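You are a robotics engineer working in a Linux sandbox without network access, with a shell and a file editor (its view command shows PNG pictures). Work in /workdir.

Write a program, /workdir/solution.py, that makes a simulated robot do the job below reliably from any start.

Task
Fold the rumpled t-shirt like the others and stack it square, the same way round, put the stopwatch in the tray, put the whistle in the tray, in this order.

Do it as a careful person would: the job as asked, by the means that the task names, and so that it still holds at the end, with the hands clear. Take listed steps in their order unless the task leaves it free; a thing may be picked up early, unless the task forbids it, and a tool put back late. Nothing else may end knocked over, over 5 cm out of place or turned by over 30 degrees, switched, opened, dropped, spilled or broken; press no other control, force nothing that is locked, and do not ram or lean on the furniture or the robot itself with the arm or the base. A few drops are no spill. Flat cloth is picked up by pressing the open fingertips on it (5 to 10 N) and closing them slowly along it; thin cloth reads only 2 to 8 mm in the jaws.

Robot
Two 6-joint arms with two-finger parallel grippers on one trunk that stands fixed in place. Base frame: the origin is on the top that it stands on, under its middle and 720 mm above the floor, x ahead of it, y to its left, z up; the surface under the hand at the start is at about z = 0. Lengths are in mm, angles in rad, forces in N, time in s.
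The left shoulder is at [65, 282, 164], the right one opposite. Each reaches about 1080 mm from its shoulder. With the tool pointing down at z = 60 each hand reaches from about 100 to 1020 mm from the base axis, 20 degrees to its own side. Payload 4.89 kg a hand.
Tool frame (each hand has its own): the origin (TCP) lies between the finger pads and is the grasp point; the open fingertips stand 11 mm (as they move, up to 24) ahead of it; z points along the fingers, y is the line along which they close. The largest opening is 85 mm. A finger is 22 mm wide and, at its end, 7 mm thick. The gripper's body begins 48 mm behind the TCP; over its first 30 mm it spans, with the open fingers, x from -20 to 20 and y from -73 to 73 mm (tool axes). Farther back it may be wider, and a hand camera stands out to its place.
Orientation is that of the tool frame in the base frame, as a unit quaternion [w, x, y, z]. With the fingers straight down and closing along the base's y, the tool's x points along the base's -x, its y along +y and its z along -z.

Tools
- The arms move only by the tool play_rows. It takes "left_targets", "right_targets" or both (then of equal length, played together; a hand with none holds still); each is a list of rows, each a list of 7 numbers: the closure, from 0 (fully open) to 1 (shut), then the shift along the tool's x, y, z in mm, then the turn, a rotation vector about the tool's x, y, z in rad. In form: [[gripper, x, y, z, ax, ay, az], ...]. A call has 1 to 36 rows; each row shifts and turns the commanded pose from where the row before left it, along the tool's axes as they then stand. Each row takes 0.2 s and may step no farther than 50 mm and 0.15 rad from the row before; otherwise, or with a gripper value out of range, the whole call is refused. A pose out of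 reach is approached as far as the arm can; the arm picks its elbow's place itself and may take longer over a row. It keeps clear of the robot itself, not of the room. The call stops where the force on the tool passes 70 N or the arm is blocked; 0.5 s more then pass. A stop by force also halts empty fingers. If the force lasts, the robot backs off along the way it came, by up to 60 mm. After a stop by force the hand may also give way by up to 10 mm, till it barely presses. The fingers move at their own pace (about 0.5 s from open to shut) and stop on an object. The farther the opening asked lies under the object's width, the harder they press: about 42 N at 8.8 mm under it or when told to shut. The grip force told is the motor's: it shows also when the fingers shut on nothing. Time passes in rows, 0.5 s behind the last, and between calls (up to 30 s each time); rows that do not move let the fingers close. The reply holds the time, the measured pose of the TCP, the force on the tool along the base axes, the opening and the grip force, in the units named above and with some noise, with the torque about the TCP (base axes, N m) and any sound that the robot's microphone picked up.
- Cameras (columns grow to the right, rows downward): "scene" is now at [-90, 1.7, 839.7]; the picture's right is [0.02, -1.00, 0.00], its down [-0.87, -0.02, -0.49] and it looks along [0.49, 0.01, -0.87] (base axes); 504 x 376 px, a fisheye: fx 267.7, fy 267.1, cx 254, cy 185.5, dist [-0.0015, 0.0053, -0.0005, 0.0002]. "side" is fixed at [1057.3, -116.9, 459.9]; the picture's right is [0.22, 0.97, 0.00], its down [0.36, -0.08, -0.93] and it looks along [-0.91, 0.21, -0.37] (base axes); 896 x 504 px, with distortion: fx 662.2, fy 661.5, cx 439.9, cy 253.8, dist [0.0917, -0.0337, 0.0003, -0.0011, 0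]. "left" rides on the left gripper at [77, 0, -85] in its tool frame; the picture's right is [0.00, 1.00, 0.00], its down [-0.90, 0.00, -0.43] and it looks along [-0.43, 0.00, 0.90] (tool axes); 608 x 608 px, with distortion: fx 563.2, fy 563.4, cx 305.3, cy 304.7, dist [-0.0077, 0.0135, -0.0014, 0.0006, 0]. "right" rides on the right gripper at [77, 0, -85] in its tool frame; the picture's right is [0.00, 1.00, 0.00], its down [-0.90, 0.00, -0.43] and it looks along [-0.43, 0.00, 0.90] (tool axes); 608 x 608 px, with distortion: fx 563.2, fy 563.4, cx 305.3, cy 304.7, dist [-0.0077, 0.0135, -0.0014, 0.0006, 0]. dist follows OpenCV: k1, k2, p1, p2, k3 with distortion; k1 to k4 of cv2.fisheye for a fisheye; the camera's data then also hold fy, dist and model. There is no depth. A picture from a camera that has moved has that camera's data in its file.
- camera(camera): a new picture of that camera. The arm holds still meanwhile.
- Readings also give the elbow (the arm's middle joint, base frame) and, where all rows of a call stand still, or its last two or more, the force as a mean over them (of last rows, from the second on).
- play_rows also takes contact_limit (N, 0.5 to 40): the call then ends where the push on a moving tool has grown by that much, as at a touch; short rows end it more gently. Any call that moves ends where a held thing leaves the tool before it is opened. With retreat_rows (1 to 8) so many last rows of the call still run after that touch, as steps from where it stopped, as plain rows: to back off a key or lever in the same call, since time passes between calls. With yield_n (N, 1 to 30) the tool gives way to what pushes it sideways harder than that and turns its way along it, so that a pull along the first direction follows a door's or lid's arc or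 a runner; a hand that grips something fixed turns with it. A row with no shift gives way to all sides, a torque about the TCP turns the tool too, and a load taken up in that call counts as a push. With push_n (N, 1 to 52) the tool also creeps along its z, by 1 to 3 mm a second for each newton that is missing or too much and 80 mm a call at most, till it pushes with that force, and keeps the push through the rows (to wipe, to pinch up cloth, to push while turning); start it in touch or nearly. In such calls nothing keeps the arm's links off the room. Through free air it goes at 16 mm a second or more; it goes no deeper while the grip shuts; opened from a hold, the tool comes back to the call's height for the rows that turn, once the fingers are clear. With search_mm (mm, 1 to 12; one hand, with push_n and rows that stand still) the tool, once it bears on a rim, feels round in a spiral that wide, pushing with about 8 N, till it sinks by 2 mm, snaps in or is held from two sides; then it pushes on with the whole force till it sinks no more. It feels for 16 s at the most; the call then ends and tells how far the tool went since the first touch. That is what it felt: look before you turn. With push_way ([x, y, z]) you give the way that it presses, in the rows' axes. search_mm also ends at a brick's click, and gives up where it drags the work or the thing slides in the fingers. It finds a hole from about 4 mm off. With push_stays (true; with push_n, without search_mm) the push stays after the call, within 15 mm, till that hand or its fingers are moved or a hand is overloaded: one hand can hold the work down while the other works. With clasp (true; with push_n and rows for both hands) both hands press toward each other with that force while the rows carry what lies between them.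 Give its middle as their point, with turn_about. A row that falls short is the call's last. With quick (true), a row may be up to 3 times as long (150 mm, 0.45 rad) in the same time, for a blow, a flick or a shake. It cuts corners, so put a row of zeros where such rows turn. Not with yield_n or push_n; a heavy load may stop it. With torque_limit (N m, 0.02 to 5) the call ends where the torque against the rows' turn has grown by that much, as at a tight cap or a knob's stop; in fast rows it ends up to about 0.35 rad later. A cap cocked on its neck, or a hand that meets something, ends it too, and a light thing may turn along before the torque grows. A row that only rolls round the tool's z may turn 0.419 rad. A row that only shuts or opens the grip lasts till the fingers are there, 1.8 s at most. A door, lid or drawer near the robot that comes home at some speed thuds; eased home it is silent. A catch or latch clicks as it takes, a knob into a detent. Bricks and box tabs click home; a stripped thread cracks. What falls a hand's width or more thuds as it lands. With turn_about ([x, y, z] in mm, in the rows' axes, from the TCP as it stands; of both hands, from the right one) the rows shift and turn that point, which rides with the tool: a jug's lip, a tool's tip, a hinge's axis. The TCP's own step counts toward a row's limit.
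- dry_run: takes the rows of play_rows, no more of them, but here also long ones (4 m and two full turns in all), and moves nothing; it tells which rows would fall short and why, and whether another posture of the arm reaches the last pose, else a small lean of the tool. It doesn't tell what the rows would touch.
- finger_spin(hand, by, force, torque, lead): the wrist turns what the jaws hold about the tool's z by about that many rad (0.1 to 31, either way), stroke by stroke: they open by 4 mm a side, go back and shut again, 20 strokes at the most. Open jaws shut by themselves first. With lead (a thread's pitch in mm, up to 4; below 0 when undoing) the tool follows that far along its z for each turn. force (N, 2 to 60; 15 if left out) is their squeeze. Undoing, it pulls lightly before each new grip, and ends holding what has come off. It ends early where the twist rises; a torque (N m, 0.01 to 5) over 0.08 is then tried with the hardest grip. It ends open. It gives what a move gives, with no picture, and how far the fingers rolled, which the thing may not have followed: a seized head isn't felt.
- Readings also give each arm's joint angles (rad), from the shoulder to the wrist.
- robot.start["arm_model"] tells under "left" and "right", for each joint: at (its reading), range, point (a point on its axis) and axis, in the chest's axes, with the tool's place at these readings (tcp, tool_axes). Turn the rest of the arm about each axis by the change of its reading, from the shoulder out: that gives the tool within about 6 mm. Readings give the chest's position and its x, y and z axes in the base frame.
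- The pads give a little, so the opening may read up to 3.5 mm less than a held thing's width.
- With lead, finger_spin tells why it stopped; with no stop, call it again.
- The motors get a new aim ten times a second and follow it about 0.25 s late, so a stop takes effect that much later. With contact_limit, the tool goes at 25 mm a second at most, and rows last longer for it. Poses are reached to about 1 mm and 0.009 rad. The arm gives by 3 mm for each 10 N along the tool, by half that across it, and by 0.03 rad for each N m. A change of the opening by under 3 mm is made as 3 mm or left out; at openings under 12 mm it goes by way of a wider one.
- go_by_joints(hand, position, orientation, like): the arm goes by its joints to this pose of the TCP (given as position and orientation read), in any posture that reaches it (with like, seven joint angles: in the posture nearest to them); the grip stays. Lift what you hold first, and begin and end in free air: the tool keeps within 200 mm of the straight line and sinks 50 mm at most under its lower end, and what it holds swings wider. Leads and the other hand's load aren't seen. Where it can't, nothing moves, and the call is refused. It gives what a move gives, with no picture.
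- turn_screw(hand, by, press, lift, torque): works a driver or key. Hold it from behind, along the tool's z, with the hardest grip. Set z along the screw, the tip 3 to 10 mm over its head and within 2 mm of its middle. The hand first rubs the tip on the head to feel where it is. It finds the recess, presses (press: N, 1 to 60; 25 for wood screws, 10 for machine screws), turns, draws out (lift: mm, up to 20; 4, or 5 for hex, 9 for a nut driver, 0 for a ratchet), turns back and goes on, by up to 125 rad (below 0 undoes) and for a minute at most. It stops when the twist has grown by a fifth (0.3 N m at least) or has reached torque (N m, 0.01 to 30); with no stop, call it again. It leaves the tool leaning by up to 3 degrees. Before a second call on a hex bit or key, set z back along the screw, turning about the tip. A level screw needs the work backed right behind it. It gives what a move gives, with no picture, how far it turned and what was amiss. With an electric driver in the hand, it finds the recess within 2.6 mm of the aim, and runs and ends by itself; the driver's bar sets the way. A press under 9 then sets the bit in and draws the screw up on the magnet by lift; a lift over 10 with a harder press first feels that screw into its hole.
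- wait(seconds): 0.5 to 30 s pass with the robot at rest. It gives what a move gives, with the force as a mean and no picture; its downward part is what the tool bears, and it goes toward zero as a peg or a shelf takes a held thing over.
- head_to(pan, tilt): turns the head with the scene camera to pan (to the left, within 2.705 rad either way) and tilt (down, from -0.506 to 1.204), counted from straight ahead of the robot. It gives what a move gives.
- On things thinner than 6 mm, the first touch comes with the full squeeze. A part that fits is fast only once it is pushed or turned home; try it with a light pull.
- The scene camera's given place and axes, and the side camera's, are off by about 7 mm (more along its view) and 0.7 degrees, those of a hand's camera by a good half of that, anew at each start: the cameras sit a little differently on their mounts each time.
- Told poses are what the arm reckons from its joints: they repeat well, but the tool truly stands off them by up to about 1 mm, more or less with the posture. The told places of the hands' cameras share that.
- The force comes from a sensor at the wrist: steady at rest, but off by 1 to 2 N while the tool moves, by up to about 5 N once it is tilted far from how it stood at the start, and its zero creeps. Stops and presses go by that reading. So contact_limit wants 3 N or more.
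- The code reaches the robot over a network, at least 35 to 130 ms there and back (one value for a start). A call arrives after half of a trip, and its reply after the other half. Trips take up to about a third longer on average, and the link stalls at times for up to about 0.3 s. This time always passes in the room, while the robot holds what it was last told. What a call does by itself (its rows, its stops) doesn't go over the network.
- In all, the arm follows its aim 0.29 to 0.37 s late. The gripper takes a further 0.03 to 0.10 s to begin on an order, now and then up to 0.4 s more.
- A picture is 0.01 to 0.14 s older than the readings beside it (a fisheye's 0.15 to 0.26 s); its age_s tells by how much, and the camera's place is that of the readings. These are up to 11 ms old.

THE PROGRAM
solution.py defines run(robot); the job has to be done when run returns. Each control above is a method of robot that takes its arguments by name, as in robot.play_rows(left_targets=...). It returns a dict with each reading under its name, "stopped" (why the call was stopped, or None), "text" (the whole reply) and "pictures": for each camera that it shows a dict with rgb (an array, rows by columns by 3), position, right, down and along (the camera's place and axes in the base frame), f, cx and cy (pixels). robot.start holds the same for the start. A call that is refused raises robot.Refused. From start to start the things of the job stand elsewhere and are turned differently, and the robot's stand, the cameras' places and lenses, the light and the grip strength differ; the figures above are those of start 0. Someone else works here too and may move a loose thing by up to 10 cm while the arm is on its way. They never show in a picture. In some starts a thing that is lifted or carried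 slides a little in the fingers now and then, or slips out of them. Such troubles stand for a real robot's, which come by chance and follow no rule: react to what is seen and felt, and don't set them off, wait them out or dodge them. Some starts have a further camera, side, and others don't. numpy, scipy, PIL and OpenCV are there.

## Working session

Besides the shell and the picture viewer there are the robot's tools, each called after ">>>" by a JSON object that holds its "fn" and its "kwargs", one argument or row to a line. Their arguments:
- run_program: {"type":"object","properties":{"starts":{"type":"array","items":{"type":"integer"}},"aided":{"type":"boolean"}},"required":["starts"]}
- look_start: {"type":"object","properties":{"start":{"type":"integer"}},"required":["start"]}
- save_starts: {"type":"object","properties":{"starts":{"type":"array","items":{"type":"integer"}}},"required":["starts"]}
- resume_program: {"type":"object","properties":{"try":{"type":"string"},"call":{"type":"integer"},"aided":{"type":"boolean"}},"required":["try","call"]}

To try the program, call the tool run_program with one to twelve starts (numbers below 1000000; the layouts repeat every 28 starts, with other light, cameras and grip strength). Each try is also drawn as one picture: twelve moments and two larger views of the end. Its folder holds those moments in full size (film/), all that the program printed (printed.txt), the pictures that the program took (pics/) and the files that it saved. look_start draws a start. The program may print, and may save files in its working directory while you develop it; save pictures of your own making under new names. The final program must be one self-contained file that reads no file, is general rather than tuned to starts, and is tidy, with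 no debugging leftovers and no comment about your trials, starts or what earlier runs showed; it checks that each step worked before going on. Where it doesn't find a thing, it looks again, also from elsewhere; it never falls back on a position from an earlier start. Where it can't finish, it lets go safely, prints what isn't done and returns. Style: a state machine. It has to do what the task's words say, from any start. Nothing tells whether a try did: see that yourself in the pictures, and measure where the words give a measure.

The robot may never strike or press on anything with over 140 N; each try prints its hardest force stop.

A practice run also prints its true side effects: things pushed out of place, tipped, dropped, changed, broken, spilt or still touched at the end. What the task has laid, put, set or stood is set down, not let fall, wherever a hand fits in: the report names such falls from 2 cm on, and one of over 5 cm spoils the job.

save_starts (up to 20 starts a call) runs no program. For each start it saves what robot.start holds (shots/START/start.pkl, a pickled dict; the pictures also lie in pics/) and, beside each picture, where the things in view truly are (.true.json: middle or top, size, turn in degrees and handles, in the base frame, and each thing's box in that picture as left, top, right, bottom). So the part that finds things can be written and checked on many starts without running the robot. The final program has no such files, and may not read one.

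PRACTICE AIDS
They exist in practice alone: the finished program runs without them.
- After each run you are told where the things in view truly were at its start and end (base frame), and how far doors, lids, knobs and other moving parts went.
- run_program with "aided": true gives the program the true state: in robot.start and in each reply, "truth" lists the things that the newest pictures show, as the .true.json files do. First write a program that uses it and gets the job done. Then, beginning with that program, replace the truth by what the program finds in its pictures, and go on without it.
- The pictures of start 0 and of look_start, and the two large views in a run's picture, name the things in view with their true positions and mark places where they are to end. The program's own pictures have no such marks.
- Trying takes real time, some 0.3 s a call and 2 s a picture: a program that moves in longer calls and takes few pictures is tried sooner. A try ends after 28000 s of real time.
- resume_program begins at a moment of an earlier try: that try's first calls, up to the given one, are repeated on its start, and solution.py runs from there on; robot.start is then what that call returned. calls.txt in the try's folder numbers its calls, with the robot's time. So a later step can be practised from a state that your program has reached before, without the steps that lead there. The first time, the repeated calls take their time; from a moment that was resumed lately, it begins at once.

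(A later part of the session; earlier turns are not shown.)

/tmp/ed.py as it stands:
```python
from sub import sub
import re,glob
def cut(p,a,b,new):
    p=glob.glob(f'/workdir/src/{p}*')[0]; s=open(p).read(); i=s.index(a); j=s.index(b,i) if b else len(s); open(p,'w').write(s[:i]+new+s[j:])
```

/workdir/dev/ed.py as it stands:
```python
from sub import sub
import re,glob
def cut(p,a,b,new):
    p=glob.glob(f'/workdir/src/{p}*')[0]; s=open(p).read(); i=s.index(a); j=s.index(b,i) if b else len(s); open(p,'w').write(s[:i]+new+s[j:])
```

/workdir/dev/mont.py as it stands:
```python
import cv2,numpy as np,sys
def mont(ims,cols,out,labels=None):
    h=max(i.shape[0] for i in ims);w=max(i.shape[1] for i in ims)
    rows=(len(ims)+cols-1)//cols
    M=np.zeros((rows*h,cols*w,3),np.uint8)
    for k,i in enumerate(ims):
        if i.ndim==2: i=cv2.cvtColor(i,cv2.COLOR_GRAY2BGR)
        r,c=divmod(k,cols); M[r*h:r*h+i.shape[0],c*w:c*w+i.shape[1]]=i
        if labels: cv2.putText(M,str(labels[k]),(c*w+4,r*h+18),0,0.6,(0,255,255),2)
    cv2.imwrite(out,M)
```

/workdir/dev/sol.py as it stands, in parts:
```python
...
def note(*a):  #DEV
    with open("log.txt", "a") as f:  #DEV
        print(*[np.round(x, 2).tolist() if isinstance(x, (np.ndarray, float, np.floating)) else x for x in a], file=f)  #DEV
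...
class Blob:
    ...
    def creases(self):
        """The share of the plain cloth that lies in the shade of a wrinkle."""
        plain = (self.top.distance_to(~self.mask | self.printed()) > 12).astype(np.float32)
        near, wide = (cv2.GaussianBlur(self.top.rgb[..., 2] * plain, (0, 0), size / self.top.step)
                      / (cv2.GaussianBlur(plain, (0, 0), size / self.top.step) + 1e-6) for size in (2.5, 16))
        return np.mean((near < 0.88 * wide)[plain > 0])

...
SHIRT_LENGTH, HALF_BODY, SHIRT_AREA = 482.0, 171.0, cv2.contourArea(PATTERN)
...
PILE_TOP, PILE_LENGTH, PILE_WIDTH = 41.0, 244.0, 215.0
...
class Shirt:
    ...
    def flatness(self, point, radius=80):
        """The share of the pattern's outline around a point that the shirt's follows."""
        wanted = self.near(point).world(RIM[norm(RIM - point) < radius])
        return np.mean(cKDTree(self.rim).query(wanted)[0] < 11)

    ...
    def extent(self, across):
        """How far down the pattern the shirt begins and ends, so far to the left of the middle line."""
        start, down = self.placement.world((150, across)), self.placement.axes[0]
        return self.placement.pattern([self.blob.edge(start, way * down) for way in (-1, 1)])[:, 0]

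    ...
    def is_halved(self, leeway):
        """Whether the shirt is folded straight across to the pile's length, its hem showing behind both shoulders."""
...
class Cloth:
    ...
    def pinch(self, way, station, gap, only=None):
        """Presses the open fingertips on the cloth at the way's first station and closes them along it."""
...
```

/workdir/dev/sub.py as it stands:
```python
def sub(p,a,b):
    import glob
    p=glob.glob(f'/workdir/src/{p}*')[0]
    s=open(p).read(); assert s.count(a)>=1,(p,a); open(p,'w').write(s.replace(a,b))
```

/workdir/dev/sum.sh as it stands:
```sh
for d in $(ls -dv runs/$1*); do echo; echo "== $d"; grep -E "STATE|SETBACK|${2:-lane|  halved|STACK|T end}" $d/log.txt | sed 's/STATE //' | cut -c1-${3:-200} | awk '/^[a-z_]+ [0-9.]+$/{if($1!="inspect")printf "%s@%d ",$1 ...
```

```bash
cd /workdir; cat src/p4_shirt.py src/p5_skills.py
```

```text
# ---------------------------------------------------------------- the shirt's pattern

# Pattern points are (down from the collar's tips, to the left of the middle line).
HALF_PATTERN = [(12, 0), (10, 32), (0, 57), (13, 72), (49, 158), (126, 268), (214, 209), (208, 172), (482, 170), (482, 0)]
PATTERN = np.array(HALF_PATTERN + [(v, -u) for v, u in HALF_PATTERN[-2:0:-1]], np.float32)
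SHIRT_LENGTH, HALF_BODY, SHIRT_AREA = 482.0, 171.0, cv2.contourArea(PATTERN)
GEAR, WAIST = np.array([145.0, 0.0]), 251.0
PILE_TOP, PILE_LENGTH, PILE_WIDTH = 41.0, 244.0, 215.0


def resample(outline, spacing):
    """Evenly spaced points on a closed outline, and its outward normals there."""
    if cv2.contourArea(outline.astype(np.float32), True) < 0:
        outline = outline[::-1]
    closed = np.vstack([outline, outline[:1]])
    run = np.append(0, np.cumsum(norm(np.diff(closed, axis=0))))
    points = np.stack([np.interp(np.arange(0, run[-1], spacing), run, column) for column in closed.T], 1)
    along = np.roll(points, -1, 0) - np.roll(points, 1, 0)
    return points, along[:, ::-1] * [1, -1] / (norm(along)[:, None] + 1e-9)


RIM, RIM_NORMALS = resample(PATTERN, 4)
RIM_TREE = cKDTree(np.hstack([RIM, 20 * RIM_NORMALS]))


class Placement(namedtuple("Placement", "origin angle")):
    """Where the pattern lies: the middle between the collar's tips, and the heading to the hem."""

    @property
    def axes(self):
        return np.array([unit(self.angle), unit(self.angle + 90)])

    def world(self, points):
        return self.origin + np.asarray(points) @ self.axes

    def pattern(self, points):
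        return (np.asarray(points) - self.origin) @ self.axes.T

    @staticmethod
    def putting(point, place, angle):
        return Placement(place - Placement(0, angle).world(point), angle)


# An edge to hang the shirt by: how doubtful it is, two places to pinch, the heading to lay it toward so that
# the chest is up, the heading of the collar from that one, and how far the shirt hangs down.
Edge = namedtuple("Edge", "name doubt points toward collar depth")


class Shirt:
    """The loose shirt as seen from above, with the pattern fitted to those parts of it that lie flat."""

    def __init__(self, blob):
        self.blob = blob
        self.logo = find_logo(blob)
        self.rim, self.normals = resample(blob.outline, 7)
        if self.logo:
            starts = [Placement.putting(GEAR, self.logo.centre, self.logo.angle)]
        else:
            starts = [Placement.putting(middle, blob.points.mean(0), angle) for angle in range(0, 360, 20)
                      for middle in ((230, 0), (180, 50), (180, -50), (260, 70), (260, -70))]
        spreads = (20, 15, 12, 10, 8, 8) if self.logo else (60, 45, 35, 25, 20, 15, 12, 10, 8, 8)
        self.placement = max((self.fitted(start, spreads) for start in starts), key=self.agreement)
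        self.match = self.agreement(self.placement)

    def nearest(self, placement):
        local = placement.pattern(self.rim)
        return local, *RIM_TREE.query(np.hstack([local, 20 * self.normals @ placement.axes.T]))

    def fitted(self, placement, spreads, around=None):
        """The placement drawn onto the outline; with `around`, mainly onto its part near that pattern point."""
        for spread in spreads:
            local, apart, index = self.nearest(placement)
            goals, normals, weights = RIM[index], RIM_NORMALS[index], np.exp(-0.5 * (apart / (spread + 5))**2)
            if self.logo:
                local = np.vstack([local, placement.pattern([self.logo.centre] * 2)])
                goals, normals = np.vstack([goals, GEAR, GEAR]), np.vstack([normals, np.eye(2)])
                weights = np.append(weights, [15, 15])
            pivot = GEAR if around is None else np.array(around)
            if around is not None:
                weights = weights * np.exp(-0.5 * (norm(goals - pivot) / 110)**2)
            arm = (local - pivot) / 100
            slopes = np.column_stack([normals, arm[:, 0] * normals[:, 1] - arm[:, 1] * normals[:, 0]])
            step = np.linalg.solve(slopes.T * weights @ slopes + np.eye(3), slopes.T * weights @ dot(local - goals, normals))
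            placement = Placement.putting(pivot, placement.world(pivot + step[:2]), placement.angle + math.degrees(step[2] / 100))
        return placement

    def agreement(self, placement):
        """The share of the pattern's outline that the shirt's follows, less what sticks out of it."""
        local, apart, _ = self.nearest(placement)
        outside = sum(cv2.pointPolygonTest(PATTERN, tuple(point), True) < -25 for point in local)
        return (np.exp(-0.5 * (apart / 14)**2).sum() - outside) * 7 / (4 * len(RIM))

    def near(self, point):
        return self.fitted(self.placement, (25, 18, 12, 8, 8), point)

    def flatness(self, point, radius=80):
        """The share of the pattern's outline around a point that the shirt's follows."""
        wanted = self.near(point).world(RIM[norm(RIM - point) < radius])
        return np.mean(cKDTree(self.rim).query(wanted)[0] < 11)

    def shoulder(self, across):
        """A place to pinch just inside the top edge, so far to the left of the middle line."""
        local = self.near((60, across))
        return self.blob.edge(local.world((120, across)), -local.axes[0], 120) + 15 * local.axes[0]

    def extent(self, across):
        """How far down the pattern the shirt begins and ends, so far to the left of the middle line."""
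        start, down = self.placement.world((150, across)), self.placement.axes[0]
        return self.placement.pattern([self.blob.edge(start, way * down) for way in (-1, 1)])[:, 0]

    def waist(self, side):
        """A place to pinch just inside this side, on the line where the shirt is folded in half."""
        middle, outward = self.placement.world((WAIST, 0)), side * self.placement.axes[1]
        return self.blob.edge(middle, outward, HALF_BODY) - 20 * outward

    def edges(self):
        """The edges whose two corners can be made out."""
        angle = self.placement.angle + (0 if self.logo else 180)
        shoulders, sleeves, hems = {}, {}, {}
        for side in (1, -1):
            shoulder, sleeve, hem = (40 * (1 - self.flatness((down, side * across), 60))
                                     for down, across in ((40, 125), (100, 225), (SHIRT_LENGTH, HALF_BODY)))
            corner = self.placement.world((SHIRT_LENGTH, side * HALF_BODY))
            tip = self.blob.tip(corner, unit(self.placement.angle + side * 35))
            shoulders[side], hems[side] = (shoulder, self.shoulder(side * 145)), (hem + norm(tip - corner) / 3, tip)
            sleeves[side] = (sleeve, self.shoulder(side * 194)) if sleeve < 18 else (shoulder + 20, shoulders[side][1])
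        for name, ends, dislike, turn, collar, depth in (
                ("top", sleeves.values(), 0, 180, 0, 410), ("hem", hems.values(), 15, 0, 180, 455),
                ("left", (shoulders[1], hems[1]), 10, 90, None, 410), ("right", (shoulders[-1], hems[-1]), 10, -90, None, 410)):
            doubts, points = zip(*ends)
            note("  edge", name, np.array(doubts))  #DEV
            if max(doubts) < 70:
                yield Edge(name, sum(doubts) + dislike, points, angle + turn, collar, depth)

    def lies_open(self):
        """Whether the shirt lies chest up with its body flat; a sleeve may be turned under."""
        collar, hem = self.flatness((10, 0), 120), self.flatness((SHIRT_LENGTH, 0), 150)
        sides = [norm(self.waist(side) - self.placement.world((WAIST, 0))) for side in (1, -1)]
        note("  flat", collar, hem, np.array(sides), "share", self.blob.area / SHIRT_AREA, "creases", self.blob.creases())  #DEV
        return (self.logo and collar > 0.55 and hem > 0.3 and min(sides) > 125
                and self.blob.area > 0.87 * SHIRT_AREA and self.blob.creases() < 0.05)

    def is_halved(self, leeway):
        """Whether the shirt is folded straight across to the pile's length, its hem showing behind both shoulders."""
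        if not self.logo or not 0.45 < self.blob.area / SHIRT_AREA < 0.65:
            return False
        tops, folds = np.array([self.extent(across) for across in (-146, -80, 0, 80, 146)]).T
        note("  halved", tops, folds, "collar", self.flatness((10, 0), 70), "creases", self.blob.creases())  #DEV
        return (np.abs(folds - PILE_LENGTH).max() < 14 + leeway and np.ptp(folds) < 14 + leeway
                and tops.min() > 2 - leeway and tops.max() < 38 + leeway and self.blob.creases() < 0.08)


def is_neat_stack(top, pile):
    """Whether the shirt on top lies chest up, smooth, square and within the pile's edges."""
    blob = next((blob for blob in top.blobs(top.blue(), 30000) if top.sample(blob.mask, pile.origin)), None)
    logo = blob and find_logo(blob)
    if not logo:
        return False
    overhang = (np.abs(pile.pattern(blob.outline)) - (PILE_LENGTH / 2, PILE_WIDTH / 2)).max()
    off = np.abs(pile.pattern(logo.centre) + (PILE_LENGTH / 2, 0) - GEAR).max()
    note("  STACK", pile.pattern(blob.outline).min(0), pile.pattern(blob.outline).max(0), "logo", pile.pattern(logo.centre), wrap(logo.angle - pile.angle), "fill", blob.fill, "creases", blob.creases())  #DEV
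    return overhang < 22 and off < 20 and abs(wrap(logo.angle - pile.angle)) < 10 and blob.creases() < 0.1

# ---------------------------------------------------------------- looking and handling

LANE_START, LANE_LIMIT = 275.0, 700.0


def pair(centre, z, ahead, span, pitch=0.0, weight=1.0):
    """A station for two hands abreast, the first on the left as seen toward `ahead`."""
    aside = unit(ahead + 90) * span / 2
    return Station(at_height([centre + aside, centre - aside], z), ahead, pitch, weight)


def and_off(stations):
    """The stations, and two more that take the fingers on past the last one and up."""
    tips, ahead, pitch, _ = stations[-1]
    return stations + [Station(tips + at_height(30 * unit(ahead), z), ahead, pitch, weight)
                       for z, weight in ((16, 1), (64, 0.2))]


def abreast(points, toward):
    """The middle of two points, the heading square to their line that is nearest to `toward`, and their span."""
    line = points[0] - points[1]
    return np.mean(points, 0), toward + wrap(heading(line) + 90 - toward, 180), norm(line)


def lifting(points, toward, over, height, ahead, span):
    """Stations from a pinch at two points up to a height over another place, turning from `toward` to `ahead`."""
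    centre, start, apart = abreast(points, toward)
    return [pair(centre, 0, start, apart, 0, UPRIGHT)] + [
        pair(centre + (over - centre) * share, height * rise, start + wrap(ahead - start) * share,
             apart + (span - apart) * rise, 0, 0.3)
        for share, rise in ((0.15, 0.3), (0.45, 0.65), (0.75, 0.9), (1, 1))]


class Laying(namedtuple("Laying", "end ahead depth span pitch", defaults=(0.0,))):
    """Cloth that hangs `depth` below two hands is laid down behind them while they go `ahead` to `end`."""

    @property
    def start(self):
        return self.end - (self.depth + 20) * unit(self.ahead)

    def lowering(self):
        course = ((self.depth + 10, 0.3), (self.depth / 2, 0.5), (22, 2), (0, 4))
        return and_off([pair(self.end - back * unit(self.ahead), max(back, 8), self.ahead, self.span, self.pitch, weight)
                        for back, weight in course])


class Senses:
    """Takes the cameras where they can see, and finds things with them."""

    def __init__(self, robot, arms):
        self.robot, self.arms = robot, arms
        self.table_edge = self.adjoined = None
        self.count = 0  #DEV

    def picture(self, camera):
        reply = self.robot.camera(camera=camera)
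        self.count += 1  #DEV
        self.truth = reply.get("truth")  #DEV
        note("  picture", self.count, camera)  #DEV
        pickle.dump({"vars": vars(Picture(camera, reply["pictures"][camera], self.arms)), "truth": self.truth}, open(f"p{self.count:03d}_{STATE[0]}_{camera}.pkl", "wb"))  #DEV
        return Picture(camera, reply["pictures"][camera], self.arms)

    def peek(self):  #DEV
        self.picture("side" if "side" in self.robot.start["pictures"] else "scene")  #DEV
#DEV
    def overview(self):
        """The table as the head sees it."""
        pan, tilt = self.arms.reading["head pan, tilt"]
        if abs(pan) > 0.05 or abs(tilt - 1.1) > 0.05:
            self.arms.reading = self.robot.head_to(pan=0.0, tilt=1.1)
        picture = self.picture("scene")
        if self.table_edge is None:
            self.table_edge, self.adjoined = find_table_edge(TopView((450, -600), (860, 600), 3.0, 0).add(picture))
        return TopView((-70, -800), (self.table_edge + 10, 800), 3.0, 15).add(picture)

    def view(self, points, z, top=None, hands=HANDS):
        """A top view of the plane around the points by a hand's camera, or one more picture added to `top`."""
        points = at_height(points, z)
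        other = self.arms.posture(OTHER[hands[0]]) if len(hands) == 1 else None
        plans = {hand: plan_view(hand, points, self.arms.posture(hand), top.eyes if top else (), other) for hand in hands}
        hand = min(hands, key=lambda name: plans[name][1])
        if len(hands) == 1:
            self.arms.travel({hand: (*plans[hand][0], WIDE)}, alone=True)
        else:
            self.arms.send(hand, (*plans[hand][0], WIDE), points=points)
        low, high = points.min(0)[:2], points.max(0)[:2]
        margin, step = (150, 1.0) if (high - low).max() < 240 else (300, 2.0)
        return (top or TopView(low - margin, high + margin, step, z)).add(self.picture(hand))

    def sightings(self, finder, z, hint, side):
        """Places where a thing may be: where it last was, where the head sees it, where a hand's camera does."""
        if hint is not None:
            yield hint
        for arms_aside in (False, True):
            if arms_aside:
                self.arms.rest(3)
            thing = finder(self.overview())
            if thing:
                yield thing.centre
        for x, y in ((380, 480), (330, 180), (220, -30), (200, 280), (220, 640), (500, 200), (430, -250), (430, -600)):
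            thing = finder(self.view(rectangle((x, y * side), 0, 330, 380), z))
            if thing:
                yield thing.centre

    def locate(self, name, finder, size, z, hint=None, side=1):
        """A thing as seen whole and from close by."""
        for place in self.sightings(finder, z, hint, side):
            top = None
            for _ in range(3):
                top = self.view(rectangle(place, 0, size, size), z, top)
                thing = finder(top)
                if thing is None or thing.centre[0] > self.table_edge:
                    break
                near = norm(thing.centre - place) < 60
                if near and len(thing.cut_off()) < 0.08 * len(thing.outline):
                    note("  found", name, thing.centre, thing.angle, thing.length, thing.width)  #DEV
                    return thing
                place, top = thing.centre, top if near else None
        raise Setback(f"the {name} wasn't found")


class Cloth:
    """Pinching, stretching and letting go of cloth."""

    def __init__(self, arms):
        self.arms = arms

    def plan(self, stations, holding=None):
        way = plan_way(stations, self.arms.rolls(), holding or {})  #DEV
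        note("  plan", way.grips, "spare", float(way.spare), "cost", way.cost)  #DEV
        return way  #DEV
        return plan_way(stations, self.arms.rolls(), holding or {})

    def pinch(self, way, station, gap, only=None):
        """Presses the open fingertips on the cloth at the way's first station and closes them along it."""
        arms = self.arms
        if way.spare < -20:
            raise Setback("the arms have no room to take the shirt there")
        tips = {hand: np.array(tip) for (hand, _), tip in zip(way.grips, station.tips) if only in (None, hand)}
        frames = {hand: way.poses[0][hand][1] for hand in tips}

        def at(height, width):
            return {hand: (tool_place(tips[hand] + height * UP, frames[hand], width), frames[hand], width) for hand in tips}

        if len(way.grips) == 1:
            (hand, aim), = at(85, gap).items()
            arms.send(hand, aim, [poses[hand] for poses in way.poses])
        else:
            arms.travel(at(60, gap), alone=bool(only))
        unloaded = {hand: arms.force(hand)[2] for hand in tips}
        arms.move(at(20, gap), at(8, gap), at(3, gap), at(0, gap))
        for _ in range(4):
            missing = {hand: 7.5 - arms.force(hand)[2] + unloaded[hand] for hand in tips}
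            if max(map(abs, missing.values())) < 3:
                break
            tips = {hand: tips[hand] - np.clip(0.35 * missing[hand], -8, 3) * UP for hand in tips}
            arms.move(at(0, gap))
        arms.move(*(at(0.3 * k, gap * (1 - k / 5)) for k in range(1, 5)), at(2.3, 0), at(3.4, 0), at(2.3, 0), at(3.4, 0))
        self.check_hold(tips)

    def check_hold(self, hands):
        if min(self.arms.opening(hand) for hand in hands) < 0.8:
            raise Setback("a hand has no cloth in it")

    def carry(self, poses, **pace):
        self.arms.carry(poses, **pace)
        self.check_hold(poses[0])

    def stretch(self, way, laying, most):
        """Draws the hands apart till the cloth between them begins to pull; gives the laying with that span."""
        hands, apart = [hand for hand, _ in way.grips], at_height(unit(laying.ahead + 90), 0)
        span, pulls = laying.span, []
        while True:
            pulls.append((self.arms.force(hands[1]) - self.arms.force(hands[0])) @ apart / 2)
            if span + 10 > most or pulls[-1] > min(3.2, np.median([0.8] + pulls[:-1]) + 1.4):
                note("  stretch", span, np.array(pulls))  #DEV
                return laying._replace(span=span - np.clip(3 * (pulls[-1] - 1.5), 0, 25))
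            self.arms.move({**self.arms.shifted(hands[:1], 10 * apart), **self.arms.shifted(hands[1:], -10 * apart)})
            self.check_hold(hands)
            span += 20

    def lay(self, way, laying):
        way = self.plan(laying.lowering(), dict(enumerate(way.grips)))
        self.carry(way.poses[:-2], speed=36, sway=3)
        self.release(way)

    def release(self, way):
        """Opens a little and draws the fingers off the cloth, through the way's last two stations."""
        laid, off, up = ({hand: (*pose, 26.0) for hand, pose in poses.items()} for poses in way.poses[-3:])
        self.arms.move(*({hand: blend(laid[hand], off[hand], share) for hand in laid} for share in (0.15, 0.3)), off, up)


Item = namedtuple("Item", "name finder height width length")
ITEMS = (Item("stopwatch", find_stopwatch, 20.0, 46.0, 64.0), Item("whistle", find_whistle, 18.0, 20.0, 45.0))
TRAY_LENGTH, TRAY_WIDTH, TRAY_RIM, TRAY_FLOOR = 160.0, 115.0, 30.0, 4.0
GRIP_HEIGHT = 3.0
Move = namedtuple("Move", "hand frame turn spot cost")


def plan_move(thing, tray, spots, postures):
    """The hand and tool frame to take a thing with, and the turn and spot to set it in the tray with."""
    moves = []
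    leans = np.array([0.0, -12, 12, -24, 24, -36, 36])
    for hand, flipped, half_turns, spot in itertools.product(postures, (0, 1), (0, 1), spots):
        turn = wrap(tray.angle - thing.angle + 180 * half_turns)
        costs, rolls = (leans / 15)**2 + abs(turn) / 90 + norm(spot - thing.centre) / 300, []
        for share, z in ((0, 130), (0, GRIP_HEIGHT), (0.5, 50), (1, TRAY_FLOOR), (1, 130)):
            frames = finger_frames(thing.angle + 90 + turn * share, leans, 0, flipped)
            tips = at_height(thing.centre + (spot - thing.centre) * share, z)
            there = Postures(hand, tool_place(tips, frames, 30), frames)
            costs = costs + crowding(there.spare - 15) + crossing(hand, tips) / 2
            rolls.append(there.joints[:, 5])
        costs += 500 * (np.abs(np.diff(rolls, axis=0)).max(0) > 2.6) + 0.3 * np.abs(rolls[0] - postures[hand].joints[0, 5])
        frame = finger_frames(thing.angle + 90, leans[np.argmin(costs)], 0, flipped)
        moves.append(Move(hand, frame, turn, spot, costs.min()))
    return min(moves, key=lambda move: move.cost)
```

```bash
cd /workdir; cat src/p6_job.py; cat src/p9_dev.py; cat dev/shirt.py dev/items.py dev/build.py
```

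```text
# ---------------------------------------------------------------- the job

# For each state: how often it may be entered, and the state that follows a setback in it.
STATES = {
    "survey": (3, "survey"),
    "inspect": (30, "inspect"),
    "hang_out": (7, "inspect"),
    "spread": (16, "inspect"),
    "halve": (8, "inspect"),
    "stack": (5, "inspect"),
    "check_stack": (6, "check_stack"),
    "unstack": (3, "check_stack"),
    "look_over": (16, "look_over"),
    "pick_up": (12, "look_over"),
    "set_down": (12, "look_over"),
}


class Job:
    """A state machine: each state does one step, checks it and names the state that follows."""

    def __init__(self, robot):
        self.arms = Arms(robot)
        self.senses = Senses(robot, self.arms)
        self.cloth = Cloth(self.arms)
        self.entered = Counter()
        self.undone = ["t-shirt"] + [item.name for item in ITEMS]
        self.pile = self.shirt = self.shirt_area = self.side = self.lane = self.collar_way = None
        self.spreads, self.trailed = [], False
        self.tray = self.item = self.thing = self.spots = self.move = None
        self.last_seen = {}

    def run(self):
        state = "survey"
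        while state != "done" and self.entered[state] < STATES[state][0]:
            self.entered[state] += 1
            STATE[0] = state  #DEV
            note("STATE", state, self.arms.reading["time"])  #DEV
            if self.arms.reading["time"] > LIMIT and "t-shirt" in self.undone and state in ("hang_out", "spread", "unstack"): break  #DEV
            try:
                state = getattr(self, state)()
            except Setback as setback:
                note("SETBACK", setback)  #DEV
                print(f"Setback in {state}: {setback}")
                self.let_go()
                state = STATES[state][1]
        with contextlib.suppress(Setback):
            self.arms.rest(1)
        for name in self.undone:
            print("Not done: the", name, "isn't neatly on its pile" if name == "t-shirt" else "isn't in the tray")

    def let_go(self):
        """Sets down whatever the hands hold, opens them and lifts them clear."""
        arms = self.arms
        shut = [hand for hand in HANDS if arms.aim[hand][2] == 0]
        holding = [hand for hand in shut if arms.opening(hand) > 0.8]
        with contextlib.suppress(Setback):
            if holding and self.item:
                arms.move(arms.shifted(holding, (20 - arms.aim[holding[0]][0][2]) * UP), contact_limit=5.0)
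            elif holding:
                middle = np.mean([arms.aim[hand][0] for hand in shut], 0)
                if max(arms.aim[hand][0][2] for hand in holding) > 90:
                    shift = at_height(self.lane_point(0.5) - middle[:2], 0)
                    lowest = min(arms.aim[hand][0][2] for hand in shut)
                    self.shirt_area = rectangle(self.lane_point(0.5), 0, 450, 560)
                    arms.move(arms.shifted(shut, 100 * UP), arms.shifted(shut, shift + 100 * UP),
                              arms.shifted(shut, shift + (70 - lowest) * UP), speed=36)
                    for hand in holding:
                        arms.move(arms.shifted([hand], (65 - arms.aim[hand][0][2]) * UP))
        for hand in HANDS:
            if arms.aim[hand][0][2] < TRAVEL_HEIGHT or hand in shut:
                gap = min(WIDE, arms.opening(hand) + 20)
                with contextlib.suppress(Setback):
                    arms.move(*(arms.shifted([hand], z * UP, gap) for z in (1, 2, 4, 100)))

    # -------- finding the shirt

    def survey(self):
        """Finds the pile and the heap, and picks a free lane of the table beside the pile to work in."""
        self.pile = self.senses.locate("pile", find_pile, 300, 30)
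        middle = next(self.senses.sightings(self.loose_cloth, 15, None, 1), None)
        if middle is None:
            raise Setback("the shirt wasn't found")
        self.side = 1 if middle[1] > self.pile.centre[1] else -1
        top = self.senses.overview()
        things = [self.pile] + [finder(top) for finder in (find_tray, find_stopwatch, find_whistle)]
        points = np.vstack([thing.outline for thing in things if thing and self.side * (thing.centre - middle)[1] < 0])
        border = np.max(self.side * points[points[:, 0] > LANE_START - 65, 1], initial=-270)
        self.lane = self.side * (border + 300)
        self.collar_way = 180 if abs(wrap(self.pile.angle)) < 90 else 0
        self.shirt_area = rectangle(middle, 0, 320, 320)
        note("  lane", self.lane, "edge", self.senses.table_edge, VAR)  #DEV
        return "inspect"

    def lane_point(self, share, aside=0.0):
        """A point in the lane, from its near end (0) to its far end (1), so far away from the pile."""
        far = self.senses.table_edge - (70 if self.senses.adjoined else 25)
        return np.array([LANE_START + share * (far - LANE_START), self.lane + self.side * aside])

    def laying(self, ahead, depth, span, margin=0.0):
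        """A laying in the lane that keeps off any adjoining table."""
        if ahead == 0:
            end = self.lane_point(1) - (margin, 0)
        elif ahead == 180:
            beyond = self.lane_point(1)[0] + (20 if self.senses.adjoined else 95)
            end = np.array([min(LANE_START + margin, beyond - depth - 20), self.lane])
        else:
            end = self.lane_point(0.5) + (depth / 2 - 10) * unit(ahead)
        return Laying(end + (0, self.side * margin), ahead, depth, span)

    def loose_cloth(self, top):
        off_pile = top.distance_to(top.inside(self.pile.outline)) > 14
        blobs = top.blobs(morph(top.blue() & off_pile, cv2.MORPH_OPEN, 5 / top.step), 6000)
        return blobs[0] if blobs else None

    def look_at_shirt(self, z=7):
        elsewhere = (rectangle(place, 0, 450, 450) for place in self.senses.sightings(self.loose_cloth, z, None, 1))
        for area in itertools.chain([self.shirt_area], elsewhere):
            top = self.senses.view(area, z)
            blob = self.loose_cloth(top)
            if blob:
                break
        else:
            raise Setback("the shirt wasn't found")
        for _ in range(2):
            hidden = blob.cut_off()
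            if len(hidden) * top.step < 25:
                break
            self.senses.view(rectangle((hidden.min(0) + hidden.max(0)) / 2, 0, *(np.ptp(hidden, axis=0) + 200)), z, top)
            blob = self.loose_cloth(top) or blob
        self.shirt_area = rectangle(blob.centre, blob.angle, blob.length + 30, blob.width + 30)
        self.shirt = Shirt(blob)
        draw(self.shirt, self.senses)  #DEV

    def inspect(self):
        """Looks at how far the shirt has come and picks the next step."""
        self.look_at_shirt()
        shirt = self.shirt
        if shirt.is_halved(leeway=3 * (self.entered["halve"] - 1)):
            truth(self, "halved")  #DEV
            return "stack"
        if shirt.lies_open() and abs(wrap(shirt.placement.angle + 180 - self.collar_way)) < 115:
            return "halve"
        if len(self.spreads) > 3 or shirt.blob.area < 0.36 * SHIRT_AREA or shirt.match < (0.15 if shirt.logo else 0.25):
            return "hang_out"
        return "spread"

    def clear_of_pile(self, point):
        """The point, or the nearest one on the shirt where the fingers won't land on the pile."""
        points = np.vstack([point, self.shirt.blob.points[::3]])
        clear = points[cKDTree(self.pile.points[::3]).query(points)[0] > 38]
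        return clear[np.argmin(norm(clear - point))] if len(clear) else point

    # -------- opening it out

    def hang_out(self):
        blob = self.shirt.blob
        middle = blob.points.mean(0)
        hull = blob.outline[cv2.convexHull(blob.outline.astype(np.float32), returnPoints=False)[:, 0]]
        tips = [self.clear_of_pile(blob.tip(point, unit(heading(point - middle)))) for point in hull]
        tips.sort(key=lambda tip: self.side * tip[1] if self.trailed else -norm(tip - middle))
        return self.open_out(tips, 0, (*middle, 260))

    def unstack(self):
        frame = Placement(self.pile.centre, self.pile.angle)
        return self.open_out(frame.world([(80, 70), (80, -70), (-60, 70), (-60, -70)]), PILE_TOP + 6, (*frame.origin, 600))

    def open_out(self, tips, z, lifted):
        """Hangs the shirt by the first tip in reach, takes its lowest corner too, and lays it down between the two."""
        cloth, side = self.cloth, self.side
        self.spreads, self.trailed = [], False
        first, room = "left" if side > 0 else "right", LANE_LIMIT - side * self.lane
        trail = [Station([(*self.lane_point(0.5, min(aside, room)), height)], twist) for aside, height, twist
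                 in ((-215, 680, 70), (-215, 600, 70), (-95, 555, 70), (85, 440, 70), (235, 280, 35), (325, 170, 0))]
        for tip in tips:
            across = wrap(heading(tip - lifted[:2]) + 90, 180)
            stations = [Station([(*tip, z)], across, 0, UPRIGHT), Station([lifted], across * 0.6)]
            way = cloth.plan(stations + trail, {0: (first,)})
            if way.spare > 5:
                break
        cloth.pinch(way, stations[0], 56)
        cloth.carry(way.poses[1:3], speed=48, sway=2)
        self.senses.peek()  #DEV
        cloth.carry(way.poses[3:])

        held = trail[-1].tips[0]
        tail = self.loose_cloth(self.senses.view(rectangle(self.lane_point(0.5, -100), 0, 240, 300), 8, hands=[OTHER[first]]))
        truth(self, "tail")  #DEV
        tip = tail and self.clear_of_pile(tail.tip(self.lane_point(0.5, -215), np.array([0, -side]), 300))
        if tail is None or norm(tip - held[:2]) < 340:
            self.trailed, self.shirt_area = True, rectangle(self.lane_point(0.5, 150), 0, 300, 480)
            self.arms.move(self.arms.shifted([first], (0, 40 * side, -150)), speed=30)
            raise Setback("the shirt didn't hang by a corner")
        ahead = 180 - self.collar_way
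        laying, order = self.laying(ahead, 330, 430, margin=38), -side if ahead else side
        stations = [Station([held, (*tip, 0)][::order], ahead, 0, UPRIGHT),
                    pair(self.lane_point(0.5, 38), 270, ahead, 430), pair(laying.start, 390, ahead, 430)]
        holding = {int(order < 0): (first, (way.grips[0][1] + bool(ahead)) % 2)}
        way = cloth.plan(stations + laying._replace(span=520).lowering(), holding)
        note("  tail tip", tip)  #DEV
        cloth.pinch(way, stations[0], 50, only=OTHER[first])
        cloth.carry(way.poses[1:len(stations)])
        return self.lay(way, cloth.stretch(way, laying, 550))

    def lay(self, way, laying):
        self.senses.peek()  #DEV
        middle = laying.end - unit(laying.ahead) * (laying.depth / 2 - 10)
        self.shirt_area = rectangle(middle, laying.ahead, laying.depth + 70, max(laying.span, 490) + 70)
        self.cloth.lay(way, laying)
        return "inspect"

    def spread(self):
        """Hangs the shirt by the two corners of its clearest edge and lays it out, chest up."""
        cloth, options = self.cloth, []
        for edge in sorted(self.shirt.edges(), key=lambda edge: edge.doubt):
            points = [self.clear_of_pile(point) for point in edge.points]
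            aheads = (180, 0) if edge.collar is None else ((self.collar_way + edge.collar) % 360, 90, -90)
            for ahead in aheads:
                doubt = edge.doubt + 10 * (ahead != aheads[0]) + 35 * self.spreads.count(edge.name)
                if abs(wrap(ahead - edge.toward)) < 125 and all(option[0] > doubt for option in options):
                    laying = self.laying(ahead, edge.depth, np.clip(norm(points[0] - points[1]), 200, 420))
                    stations = lifting(points, edge.toward, laying.start, edge.depth + 40, ahead, laying.span)
                    way = cloth.plan(stations + laying.lowering())
                    options.append((doubt + way.cost + 100 * (way.spare < -5), edge.name, way, stations, laying))
        options = [option for option in options if option[2].spare > -20]
        if not options:
            return "hang_out"
        _, name, way, stations, laying = min(options, key=lambda option: option[0])
        self.spreads.append(name)
        note("  spread", name, stations[0].tips, "from", stations[0].ahead, "ahead", laying.ahead)  #DEV
        cloth.pinch(way, stations[0], 42)
        cloth.carry(way.poses[1:len(stations)])
        return self.lay(way, cloth.stretch(way, laying, 440))

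    # -------- folding it

    def halve(self):
        """Hangs the shirt by the line across its middle and lays it down with the lower half underneath."""
        cloth, shirt, ahead = self.cloth, self.shirt, 180 - self.collar_way
        points = [shirt.waist(side) for side in (1, -1)]
        end = self.lane_point(0.45) + PILE_LENGTH / 2 * unit(ahead)
        laying = Laying(end, ahead, WAIST + VAR["drag"], norm(points[0] - points[1]) + 12, -30)
        stations = lifting(points, shirt.placement.angle, laying.start, WAIST + 45, ahead, laying.span)
        way = cloth.plan(stations + laying.lowering())
        cloth.pinch(way, stations[0], 32)
        cloth.carry(way.poses[1:len(stations)])
        return self.lay(way, laying)

    def stack(self):
        """Hangs the halved shirt by one fold line and lays it to and fro on the pile, both sides underneath."""
        self.pile = self.senses.locate("pile", find_pile, 300, 30, self.pile.centre)
        cloth, options = self.cloth, [self.stacking(side) for side in (1, -1)]
        way, stations = min(((cloth.plan(stations), stations) for stations in options), key=lambda option: option[0].cost)
        note("  stack from", stations[0].tips)  #DEV
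        cloth.pinch(way, stations[0], 42)
        cloth.carry(way.poses[1:6])
        self.senses.peek()  #DEV
        truth(self, "hang")  #DEV
        cloth.carry(way.poses[6:9], speed=28, sway=3)
        cloth.carry(way.poses[9:-2], speed=28, sway=2)
        cloth.release(way)
        return "check_stack"

    def stacking(self, side):
        """The stations for stacking the shirt by the fold line on this side."""
        flat, pile = self.shirt.placement, Placement(self.pile.centre, self.pile.angle)
        length = self.shirt.extent(side * VAR["fold"])[1]
        middle, span = length / 2 + 14, length - 72
        centre, start, ahead = flat.world((middle, side * VAR["fold"])), flat.angle + 90 * side, pile.angle + 90 * side
        raised, over = flat.world((middle, -side * 50)), pile.world((14, side * 70))
        before = np.array([max(over[0], LANE_START + 90), over[1]])
        stations = [pair(centre, 0, start, span, 0, UPRIGHT), pair((centre + raised) / 2, 130, start, span, 0, 0.3)]
        stations += [pair(place, z, start + wrap(ahead - start) * turned, span + 4, 0, 0.3) for place, z, turned
                     in ((raised, 350, 0), ((raised + before) / 2, 430, 0.6), (before, 430, 1), (over, 425, 1))]
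        course = ((70, 345, 0, 0.3), (-20, 262, 0, 0.3), (-114, 215 + VAR["j"], 0, 0.5), (-110, 190 + VAR["j"], 0, 0.5),
                  (-8, 102, -15, 1), (64, 34, -30, 2), (88, 16, -30, 4))
        return and_off(stations + [pair(pile.world((14, side * across)), PILE_TOP + z, ahead, span + 4, *tilt)
                                   for across, z, *tilt in course])

    def check_stack(self):
        frame = Placement(self.pile.centre, self.pile.angle)
        top = self.senses.view(rectangle(frame.origin, frame.angle, 360, 340), PILE_TOP + 18)
        truth(self, "end")  #DEV
        self.senses.peek()  #DEV
        if is_neat_stack(top, frame):
            self.undone.remove("t-shirt")
        elif self.entered["unstack"] < 0:
            return "unstack"
        return "look_over"

    # -------- the small things

    def look_over(self):
        """Looks into the tray, and finds the first thing that isn't in it yet."""
        self.tray = self.senses.locate("tray", find_tray, 210, TRAY_RIM, self.tray and self.tray.centre, -self.side)
        frame = Placement(self.tray.centre, self.tray.angle)
        floor = self.tray.top.at_level(TRAY_FLOOR + 14)
        floor.seen &= floor.inside(rectangle(frame.origin, frame.angle, TRAY_LENGTH, TRAY_WIDTH))
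        inside = {item: item.finder(floor) for item in ITEMS}
        missing = [item for item in ITEMS if inside[item] is None]
        self.undone = [name for name in self.undone if name == "t-shirt"] + [item.name for item in missing]
        note("  inside", *[frame.pattern(t.centre) for t in inside.values() if t])  #DEV
        if not missing:
            return "done"
        self.item = item = missing[0]
        self.spots = frame.world([(end * (TRAY_LENGTH - item.length - 32) / 2, 0) for end in (1, -1)])
        for other in filter(None, inside.values()):
            self.spots = [max(self.spots, key=lambda spot: norm(spot - other.centre))]
        self.thing = self.senses.locate(item.name, item.finder, 130, item.height - 3, self.last_seen.get(item), -self.side)
        return "pick_up"

    def pick_up(self):
        """Comes down over the thing, looking again on the way, and grips it across its width."""
        arms, item = self.arms, self.item
        hands, heights = HANDS, [130, 50]
        for _ in range(7):
            self.last_seen[item] = self.thing.centre
            self.move = plan_move(self.thing, self.tray, self.spots, {hand: arms.posture(hand) for hand in hands})
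            hand, frame = self.move[:2]
            above = tool_place(at_height(self.thing.centre, GRIP_HEIGHT), frame, item.width) - heights[0] * frame[:, 2]
            arms.send(hand, (above, frame, WIDE), [blend((above, frame, 0), (*self.over_spot(z), 0), share)
                                                    for share, z in ((0.3, 0), (0.6, 40), (1, 0), (1, 120))])
            top = TopView(self.thing.centre - 170, self.thing.centre + 170, 1.0, item.height - 3)
            seen = item.finder(top.add(self.senses.picture(hand)))
            if seen is None:
                raise Setback(f"the {item.name} is no longer where it was")
            steady = norm(seen.centre - self.thing.centre) < 10 and abs(wrap(seen.angle - self.thing.angle, 180)) < 12
            note("  seen", seen.centre, seen.angle, seen.length, seen.width, self.move.hand, self.move.turn, self.move.cost)  #DEV
            if steady and len(heights) == 1:
                break
            self.thing, hands, heights = seen, [hand] if steady else HANDS, heights[1:] if steady else [130, 50]
        else:
            raise Setback(f"the {item.name} doesn't keep still")
        place, gap = tool_place(at_height(seen.centre, GRIP_HEIGHT), frame, item.width), item.width + 26
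        arms.move({hand: (place - 36 * frame[:, 2], frame, gap)}, {hand: (place - 28 * frame[:, 2], frame, gap)})
        if arms.move({hand: (place, frame, gap)}, contact_limit=6.0) and norm(arms.aim[hand][0] - place) > 5:
            raise Setback(f"the fingers met something above the {item.name}")
        arms.move(arms.shifted([hand], gap=item.width + 8), arms.shifted([hand], gap=0))
        self.check_grip()
        return "set_down"

    def check_grip(self):
        if abs(self.arms.opening(self.move.hand) + 1 - self.item.width) > 8:
            raise Setback(f"the {self.item.name} isn't well in the hand")

    def over_spot(self, height):
        frame = Rotation.from_euler("z", self.move.turn, degrees=True).as_matrix() @ self.move.frame
        return tool_place(at_height(self.move.spot, GRIP_HEIGHT + height), frame, self.item.width), frame

    def set_down(self):
        """Carries the thing low to the tray, lowers it till it bears on the floor, and lets go."""
        arms, hand = self.arms, self.move.hand
        line = np.linspace(self.thing.centre, self.move.spot, 12)
        height = PILE_TOP + 65 if cKDTree(self.pile.outline).query(line)[0].min() < 55 else TRAY_RIM + 14
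        arms.move(arms.shifted([hand], 8 * UP), arms.shifted([hand], height * UP), {hand: self.over_spot(height)}, speed=30)
        self.check_grip()
        top = TopView(self.tray.centre - 170, self.tray.centre + 170, 1.0, TRAY_RIM).add(self.senses.picture(hand))
        note("  tray mismatch", tray_mismatch(top, self.tray))  #DEV
        if tray_mismatch(top, self.tray) > 0.12:
            self.follow_tray()
        touched = arms.move({hand: self.over_spot(TRAY_FLOOR - 3)}, contact_limit=4.0)
        note("  touched", touched, arms.aim[hand][0][2] - self.over_spot(0)[0][2])  #DEV
        gap = arms.opening(hand) + 14
        arms.move(arms.shifted([hand], 0.8 * UP * touched), arms.shifted([hand], 0.8 * UP * touched, gap),
                  *(arms.shifted([hand], z * UP, gap) for z in (4, 20, 110)))
        self.last_seen[self.item] = self.move.spot
        return "look_over"

    def follow_tray(self):
        """Finds a tray that has been moved, with the free hand's camera, and takes the held thing over it again."""
        arms, hand = self.arms, self.move.hand
        spot = Placement(self.tray.centre, self.tray.angle).pattern(self.move.spot)
        top = TopView(self.tray.centre - 260, self.tray.centre + 260, 2.0, TRAY_RIM)
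        place, frame = self.over_spot(230)
        for along in (40, -90):
            arms.move({hand: (place + at_height(along * frame[:, 0], 0), frame)}, speed=30)
            top.add(self.senses.picture(hand))
        tray = find_tray(top)
        if tray is None:
            raise Setback("the tray is no longer where it was")
        turn = wrap(tray.angle - self.tray.angle, 180)
        self.move = self.move._replace(turn=self.move.turn + turn, spot=Placement(tray.centre, self.tray.angle + turn).world(spot))
        self.tray = tray
        arms.move({hand: self.over_spot(TRAY_RIM + 14)}, speed=30)
        self.check_grip()


def run(robot):
    Job(robot).run()
#DEV
#DEV
STATE = [""]  #DEV
FORCE_SIDE = False  #DEV
def draw(shirt, senses):  #DEV
    top = shirt.blob.top  #DEV
    im = np.ascontiguousarray(np.clip(top.rgb[..., ::-1] * 1.25, 0, 255).astype(np.uint8))  #DEV
    cv2.polylines(im, [top.cells(shirt.placement.world(PATTERN))], True, (0, 255, 0) if shirt.logo else (0, 0, 255))  #DEV
    c = top.cells(shirt.blob.centre)  #DEV
    im = cv2.getRectSubPix(im, (280, 320), (float(c[0]), float(c[1])))  #DEV
    cv2.imwrite(f"d{senses.count:03d}_{STATE[0]}.png", im.transpose(1, 0, 2)[::-1, ::-1])  #DEV
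    t = [t for t in senses.truth or [] if "rumpled" in t["name"]]  #DEV
    note("  SHIRT area", int(shirt.blob.area), "box", shirt.blob.centre, shirt.blob.length, shirt.blob.width, "match", shirt.match, "logo", bool(shirt.logo), shirt.placement.origin, shirt.placement.angle, *[(x["neck"], x["top_z"], x["lies_open"]) for x in t])  #DEV
import os, random  #DEV
VAR = {k: random.SystemRandom().choice(v) for k, v in dict(drag=(0, 15), fold=(106,), j=(16,)).items()}  #DEV
def truth(job, tag):  #DEV
    for t in job.senses.truth or []:  #DEV
        if "rumpled" in t["name"]:  #DEV
            K = np.array(t["own_corners"]); note("  T", tag, "hem apart", float(norm(K[0] - K[1])), K.astype(int).tolist(), t["neck"], t["top_z"], t["corners"])  #DEV
LIMIT = 170  #DEV
def run(robot):
    job=Job(robot); job.look_over=lambda:"done"; job.run()
def run(robot):
    job=Job(robot); job.inspect=lambda:"look_over"; job.undone.remove("t-shirt"); job.run()
import sys,glob,re
# build.py [final] [extra.py]
final='final' in sys.argv
s=''.join(open(f).read() for f in sorted(glob.glob('/workdir/src/p*.py')))
open('/workdir/dev/sol.py','w').write(s)
if final:
    s=''.join(l for l in s.splitlines(True) if '#DEV' not in l)
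for a in sys.argv[1:]:
    if a.endswith('.py'): s+='\n'+open(a).read()
open('/workdir/solution.py','w').write(s.rstrip()+'\n')
compile(s,'s','exec'); print(len(s.splitlines()),'lines')
```

```bash
cd /workdir; ls runs | tail -20; sh dev/sum.sh 022 'halved|lane|STATE|SETBACK| T ' 220 | head -120; cat dev/v.py
```

```text
017_start3
017_start7
017_start9
018_start0
019_start0
020_start0
021_start1
021_start12
021_start19
021_start21
021_start4
021_start5
021_start7
021_start8
022_start1
022_start12
022_start21
022_start4
022_start7
022_start8

== runs/022_start1
survey@0   lane -250.0 edge 699.0 {'drag': 0, 'fold': 106, 'j': 16}
hang_out@7   T tail hem apart 183.74 [[464, -310, 16], [485, -128, 2], [463, -292, 7], [473, -586, 184]] [462.0, -431.0, 25.0] 188.0 [[497.0, -564.0, 93.0], [483.0, -126.0, 12.0], [411.0, -193.0, 5.0], [473.0, -587.0, 174.0]]
spread@59 halve@93   halved [42.0, 15.0, 18.0, 22.0, 43.0] [268.0, 267.0, 263.0, 258.0, 249.0] collar 1.0 creases 0.01
spread@113   halved [43.0, 17.0, 19.0, 24.0, 44.0] [238.0, 292.0, 318.0, 311.0, 253.0] collar 1.0 creases 0.05
spread@146   halved [55.0, 26.0, 20.0, 18.0, 44.0] [256.0, 305.0, 341.0, 287.0, 254.0] collar 1.0 creases 0.04
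spread@181 
== runs/022_start4
survey@0   lane -247.74 edge 684.0 {'drag': 15, 'fold': 106, 'j': 16}
hang_out@6   T tail hem apart 216.6 [[406, -337, 11], [481, -134, 2], [463, -321, 1], [465, -582, 188]] [403.0, -448.0, 13.0] 192.0 [[490.0, -144.0, 5.0], [477.0, -127.0, 9.0], [374.0, -508.0, 32.0], [466.0, -587.0, 184.0]]
spread@62 halve@94   halved [46.0, 17.0, 12.0, 17.0, 45.0] [265.0, 267.0, 266.0, 262.0, 256.0] collar 1.0 creases 0.01
spread@117   halved [46.0, 22.0, 19.0, 21.0, 48.0] [271.0, 273.0, 270.0, 266.0, 263.0] collar 1.0 creases 0.02
spread@146   halved [46.0, 19.0, 16.0, 26.0, 57.0] [269.0, 274.0, 275.0, 271.0, 264.0] collar 1.0 creases 0.02
spread@176 
== runs/022_start7
survey@0   lane -35.35 edge 696.0 {'drag': 15, 'fold': 106, 'j': 16}
hang_out@9   T tail hem apart 222.79 [[434, -144, 7], [511, 65, 2], [432, -85, 1], [472, -364, 187]] [477.0, -259.0, 9.0] 193.0 [[517.0, -323.0, 110.0], [512.0, 76.0, 2.0], [399.0, 40.0, 3.0], [472.0, -364.0, 187.0]]
spread@62 halve@90   halved [44.0, 17.0, 16.0, 19.0, 26.0] [263.0, 264.0, 263.0, 258.0, 255.0] collar 1.0 creases 0.01
spread@117   halved [49.0, 18.0, 19.0, 23.0, 52.0] [270.0, 285.0, 305.0, 300.0, 253.0] collar 1.0 creases 0.03
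spread@143 halve@176   halved [45.0, 17.0, 19.0, 21.0, 43.0] [266.0, 268.0, 270.0, 266.0, 264.0] collar 1.0 creases 0.0
spread@200 
== runs/022_start8
survey@0   lane -266.0 edge 702.0 {'drag': 15, 'fold': 106, 'j': 16}
hang_out@8   T tail hem apart 258.52 [[421, -389, 19], [492, -141, 2], [466, -335, 1], [476, -595, 192]] [519.0, -470.0, 10.0] 192.0 [[488.0, -135.0, 10.0], [397.0, -197.0, 4.0], [438.0, -558.0, 100.0], [477.0, -598.0, 183.0]]
spread@60 halve@94   halved [44.0, 17.0, 18.0, 22.0, 46.0] [259.0, 263.0, 265.0, 265.0, 265.0] collar 1.0 creases 0.01
spread@116   halved [39.0, 23.0, 22.0, 24.0, 46.0] [254.0, 263.0, 267.0, 267.0, 265.0] collar 1.0 creases 0.02
spread@145   halved [44.0, 16.0, 15.0, 24.0, 50.0] [246.0, 294.0, 301.0, 292.0, 256.0] collar 1.0 creases 0.04
spread@178 
== runs/022_start12
survey@0   lane -404.0 edge 699.0 {'drag': 0, 'fold': 106, 'j': 16}
hang_out@6   T tail hem apart 231.9 [[410, -505, 11], [473, -282, 2], [500, -470, 1], [473, -704, 193]] [440.0, -595.0, 24.0] 193.0 [[470.0, -277.0, 11.0], [394.0, -339.0, 3.0], [381.0, -665.0, 7.0], [474.0, -708.0, 184.0]]
spread@63 halve@97   halved [46.0, 17.0, 14.0, 18.0, 35.0] [271.0, 268.0, 266.0, 258.0, 245.0] collar 1.0 creases 0.0
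spread@130   halved [46.0, 18.0, 20.0, 23.0, 37.0] [265.0, 265.0, 261.0, 254.0, 244.0] collar 1.0 creases 0.01
spread@162   halved [47.0, 16.0, 18.0, 25.0, 38.0] [270.0, 268.0, 262.0, 254.0, 248.0] collar 1.0 creases 0.0
spread@198 
== runs/022_start21
survey@0   lane -342.69 edge 678.0 {'drag': 0, 'fold': 106, 'j': 16}
hang_out@8   T tail hem apart 225.04 [[400, -442, 20], [464, -227, 2], [465, -418, 1], [463, -677, 190]] [452.0, -548.0, 18.0] 191.0 [[464.0, -681.0, 184.0], [457.0, -217.0, 5.0], [384.0, -282.0, 2.0], [390.0, -617.0, 46.0]]
spread@65 halve@96   halved [46.0, 18.0, 12.0, 19.0, 37.0] [253.0, 255.0, 255.0, 254.0, 246.0] collar 1.0 creases 0.04
spread@124 halve@154   halved [46.0, 20.0, 16.0, 20.0, 28.0] [265.0, 267.0, 263.0, 257.0, 253.0] collar 1.0 creases 0.01
spread@176 """v.py RUNPREFIX PATTERN [H] [starts]: montage of dev pictures, one row a start (wrapped)"""
import sys,glob,os,pickle,cv2,numpy as np
sys.path.insert(0,'/workdir/dev')
from mont import mont
run,pat=sys.argv[1:3]; H=int(sys.argv[3]) if len(sys.argv)>3 else 300
only=sys.argv[4].split(',') if len(sys.argv)>4 else None
ims=[]
for d in sorted(glob.glob(f'/workdir/runs/{run}*'),key=lambda x:(x[:17],int(x.split('start')[1]))):
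    st=d.split('start')[1]
    if only and st not in only: continue
    fs=sorted({f for p in pat.split(',') for f in glob.glob(d+'/'+p)},key=lambda f:os.path.basename(f)[1:])
    for f in fs:
        if f.endswith('pkl'):
            im=pickle.load(open(f,'rb'))['vars']['rgb'][...,::-1]
            if im.shape[1]>800: im=im[:,int(os.environ.get('X0',0)):int(os.environ.get('X1',700))]
            im=np.clip(im*(125/max(60,im.mean()*1.15)),0,255).astype(np.uint8)
        else: im=cv2.imread(f)
        im=np.ascontiguousarray(cv2.resize(im,(int(im.shape[1]*H/im.shape[0]),H),interpolation=cv2.INTER_AREA))
        cv2.putText(im,st+' '+os.path.basename(f)[1:-4][:14],(3,13),0,0.45,(0,255,255),1); ims.append(im)
rows=[[]]
for im in ims:
    if sum(i.shape[1] for i in rows[-1])+im.shape[1]>int(os.environ.get('W',1800)): rows.append([])
    rows[-1].append(im)
mont([np.hstack(x) for x in rows],1,'/workdir/v/a.png'); print(len(ims))
```

```bash
cd /workdir; PYTHONPATH=dev python3 - <<'E'
from ed import *
sub('p4','np.array([145.0, 0.0]), 251.0','np.array([145.0, 0.0]), 237.0')
cut('p4','    def is_halved(self, leeway):','def is_neat_stack','''    def is_halved(self, leeway):
        """Whether the shirt is folded straight across to the pile's length, with no hem beyond its collar."""
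        if not self.logo or not 0.45 < self.blob.area / SHIRT_AREA < 0.65:
            return False
        tops, folds = np.array([self.extent(across) for across in (-146, -90, 0, 90, 146)]).T
        note("  halved", tops, folds, "collar", self.flatness((10, 0), 70), "creases", self.blob.creases())  #DEV
        return (np.abs(folds[1:-1] - PILE_LENGTH).max() < 20 + leeway and np.ptp(folds) < 28 + leeway
                and tops.min() > -leeway and self.blob.creases() < 0.08)


''')
sub('p6','''        if len(self.spreads) > 3 or shirt''','''        if self.folded or len(self.spreads) > 3:
            return "hang_out"
        if shirt''')
sub('p6','''        self.spreads, self.trailed = [], False
        self.tray''','''        self.spreads, self.trailed, self.folded = [], False, False
        self.tray''')
sub('p6','''        self.spreads, self.trailed = [], False
        first''','''        self.spreads, self.trailed, self.folded = [], False, False
        first''')
sub('p6','''        cloth.pinch(way, stations[0], 32)
''','''        cloth.pinch(way, stations[0], 32)
        self.folded = True
''')
sub('p9','LIMIT = 170','LIMIT = 130')
E
python3 dev/build.py dev/shirt.py
```

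```text
1519 lines
```

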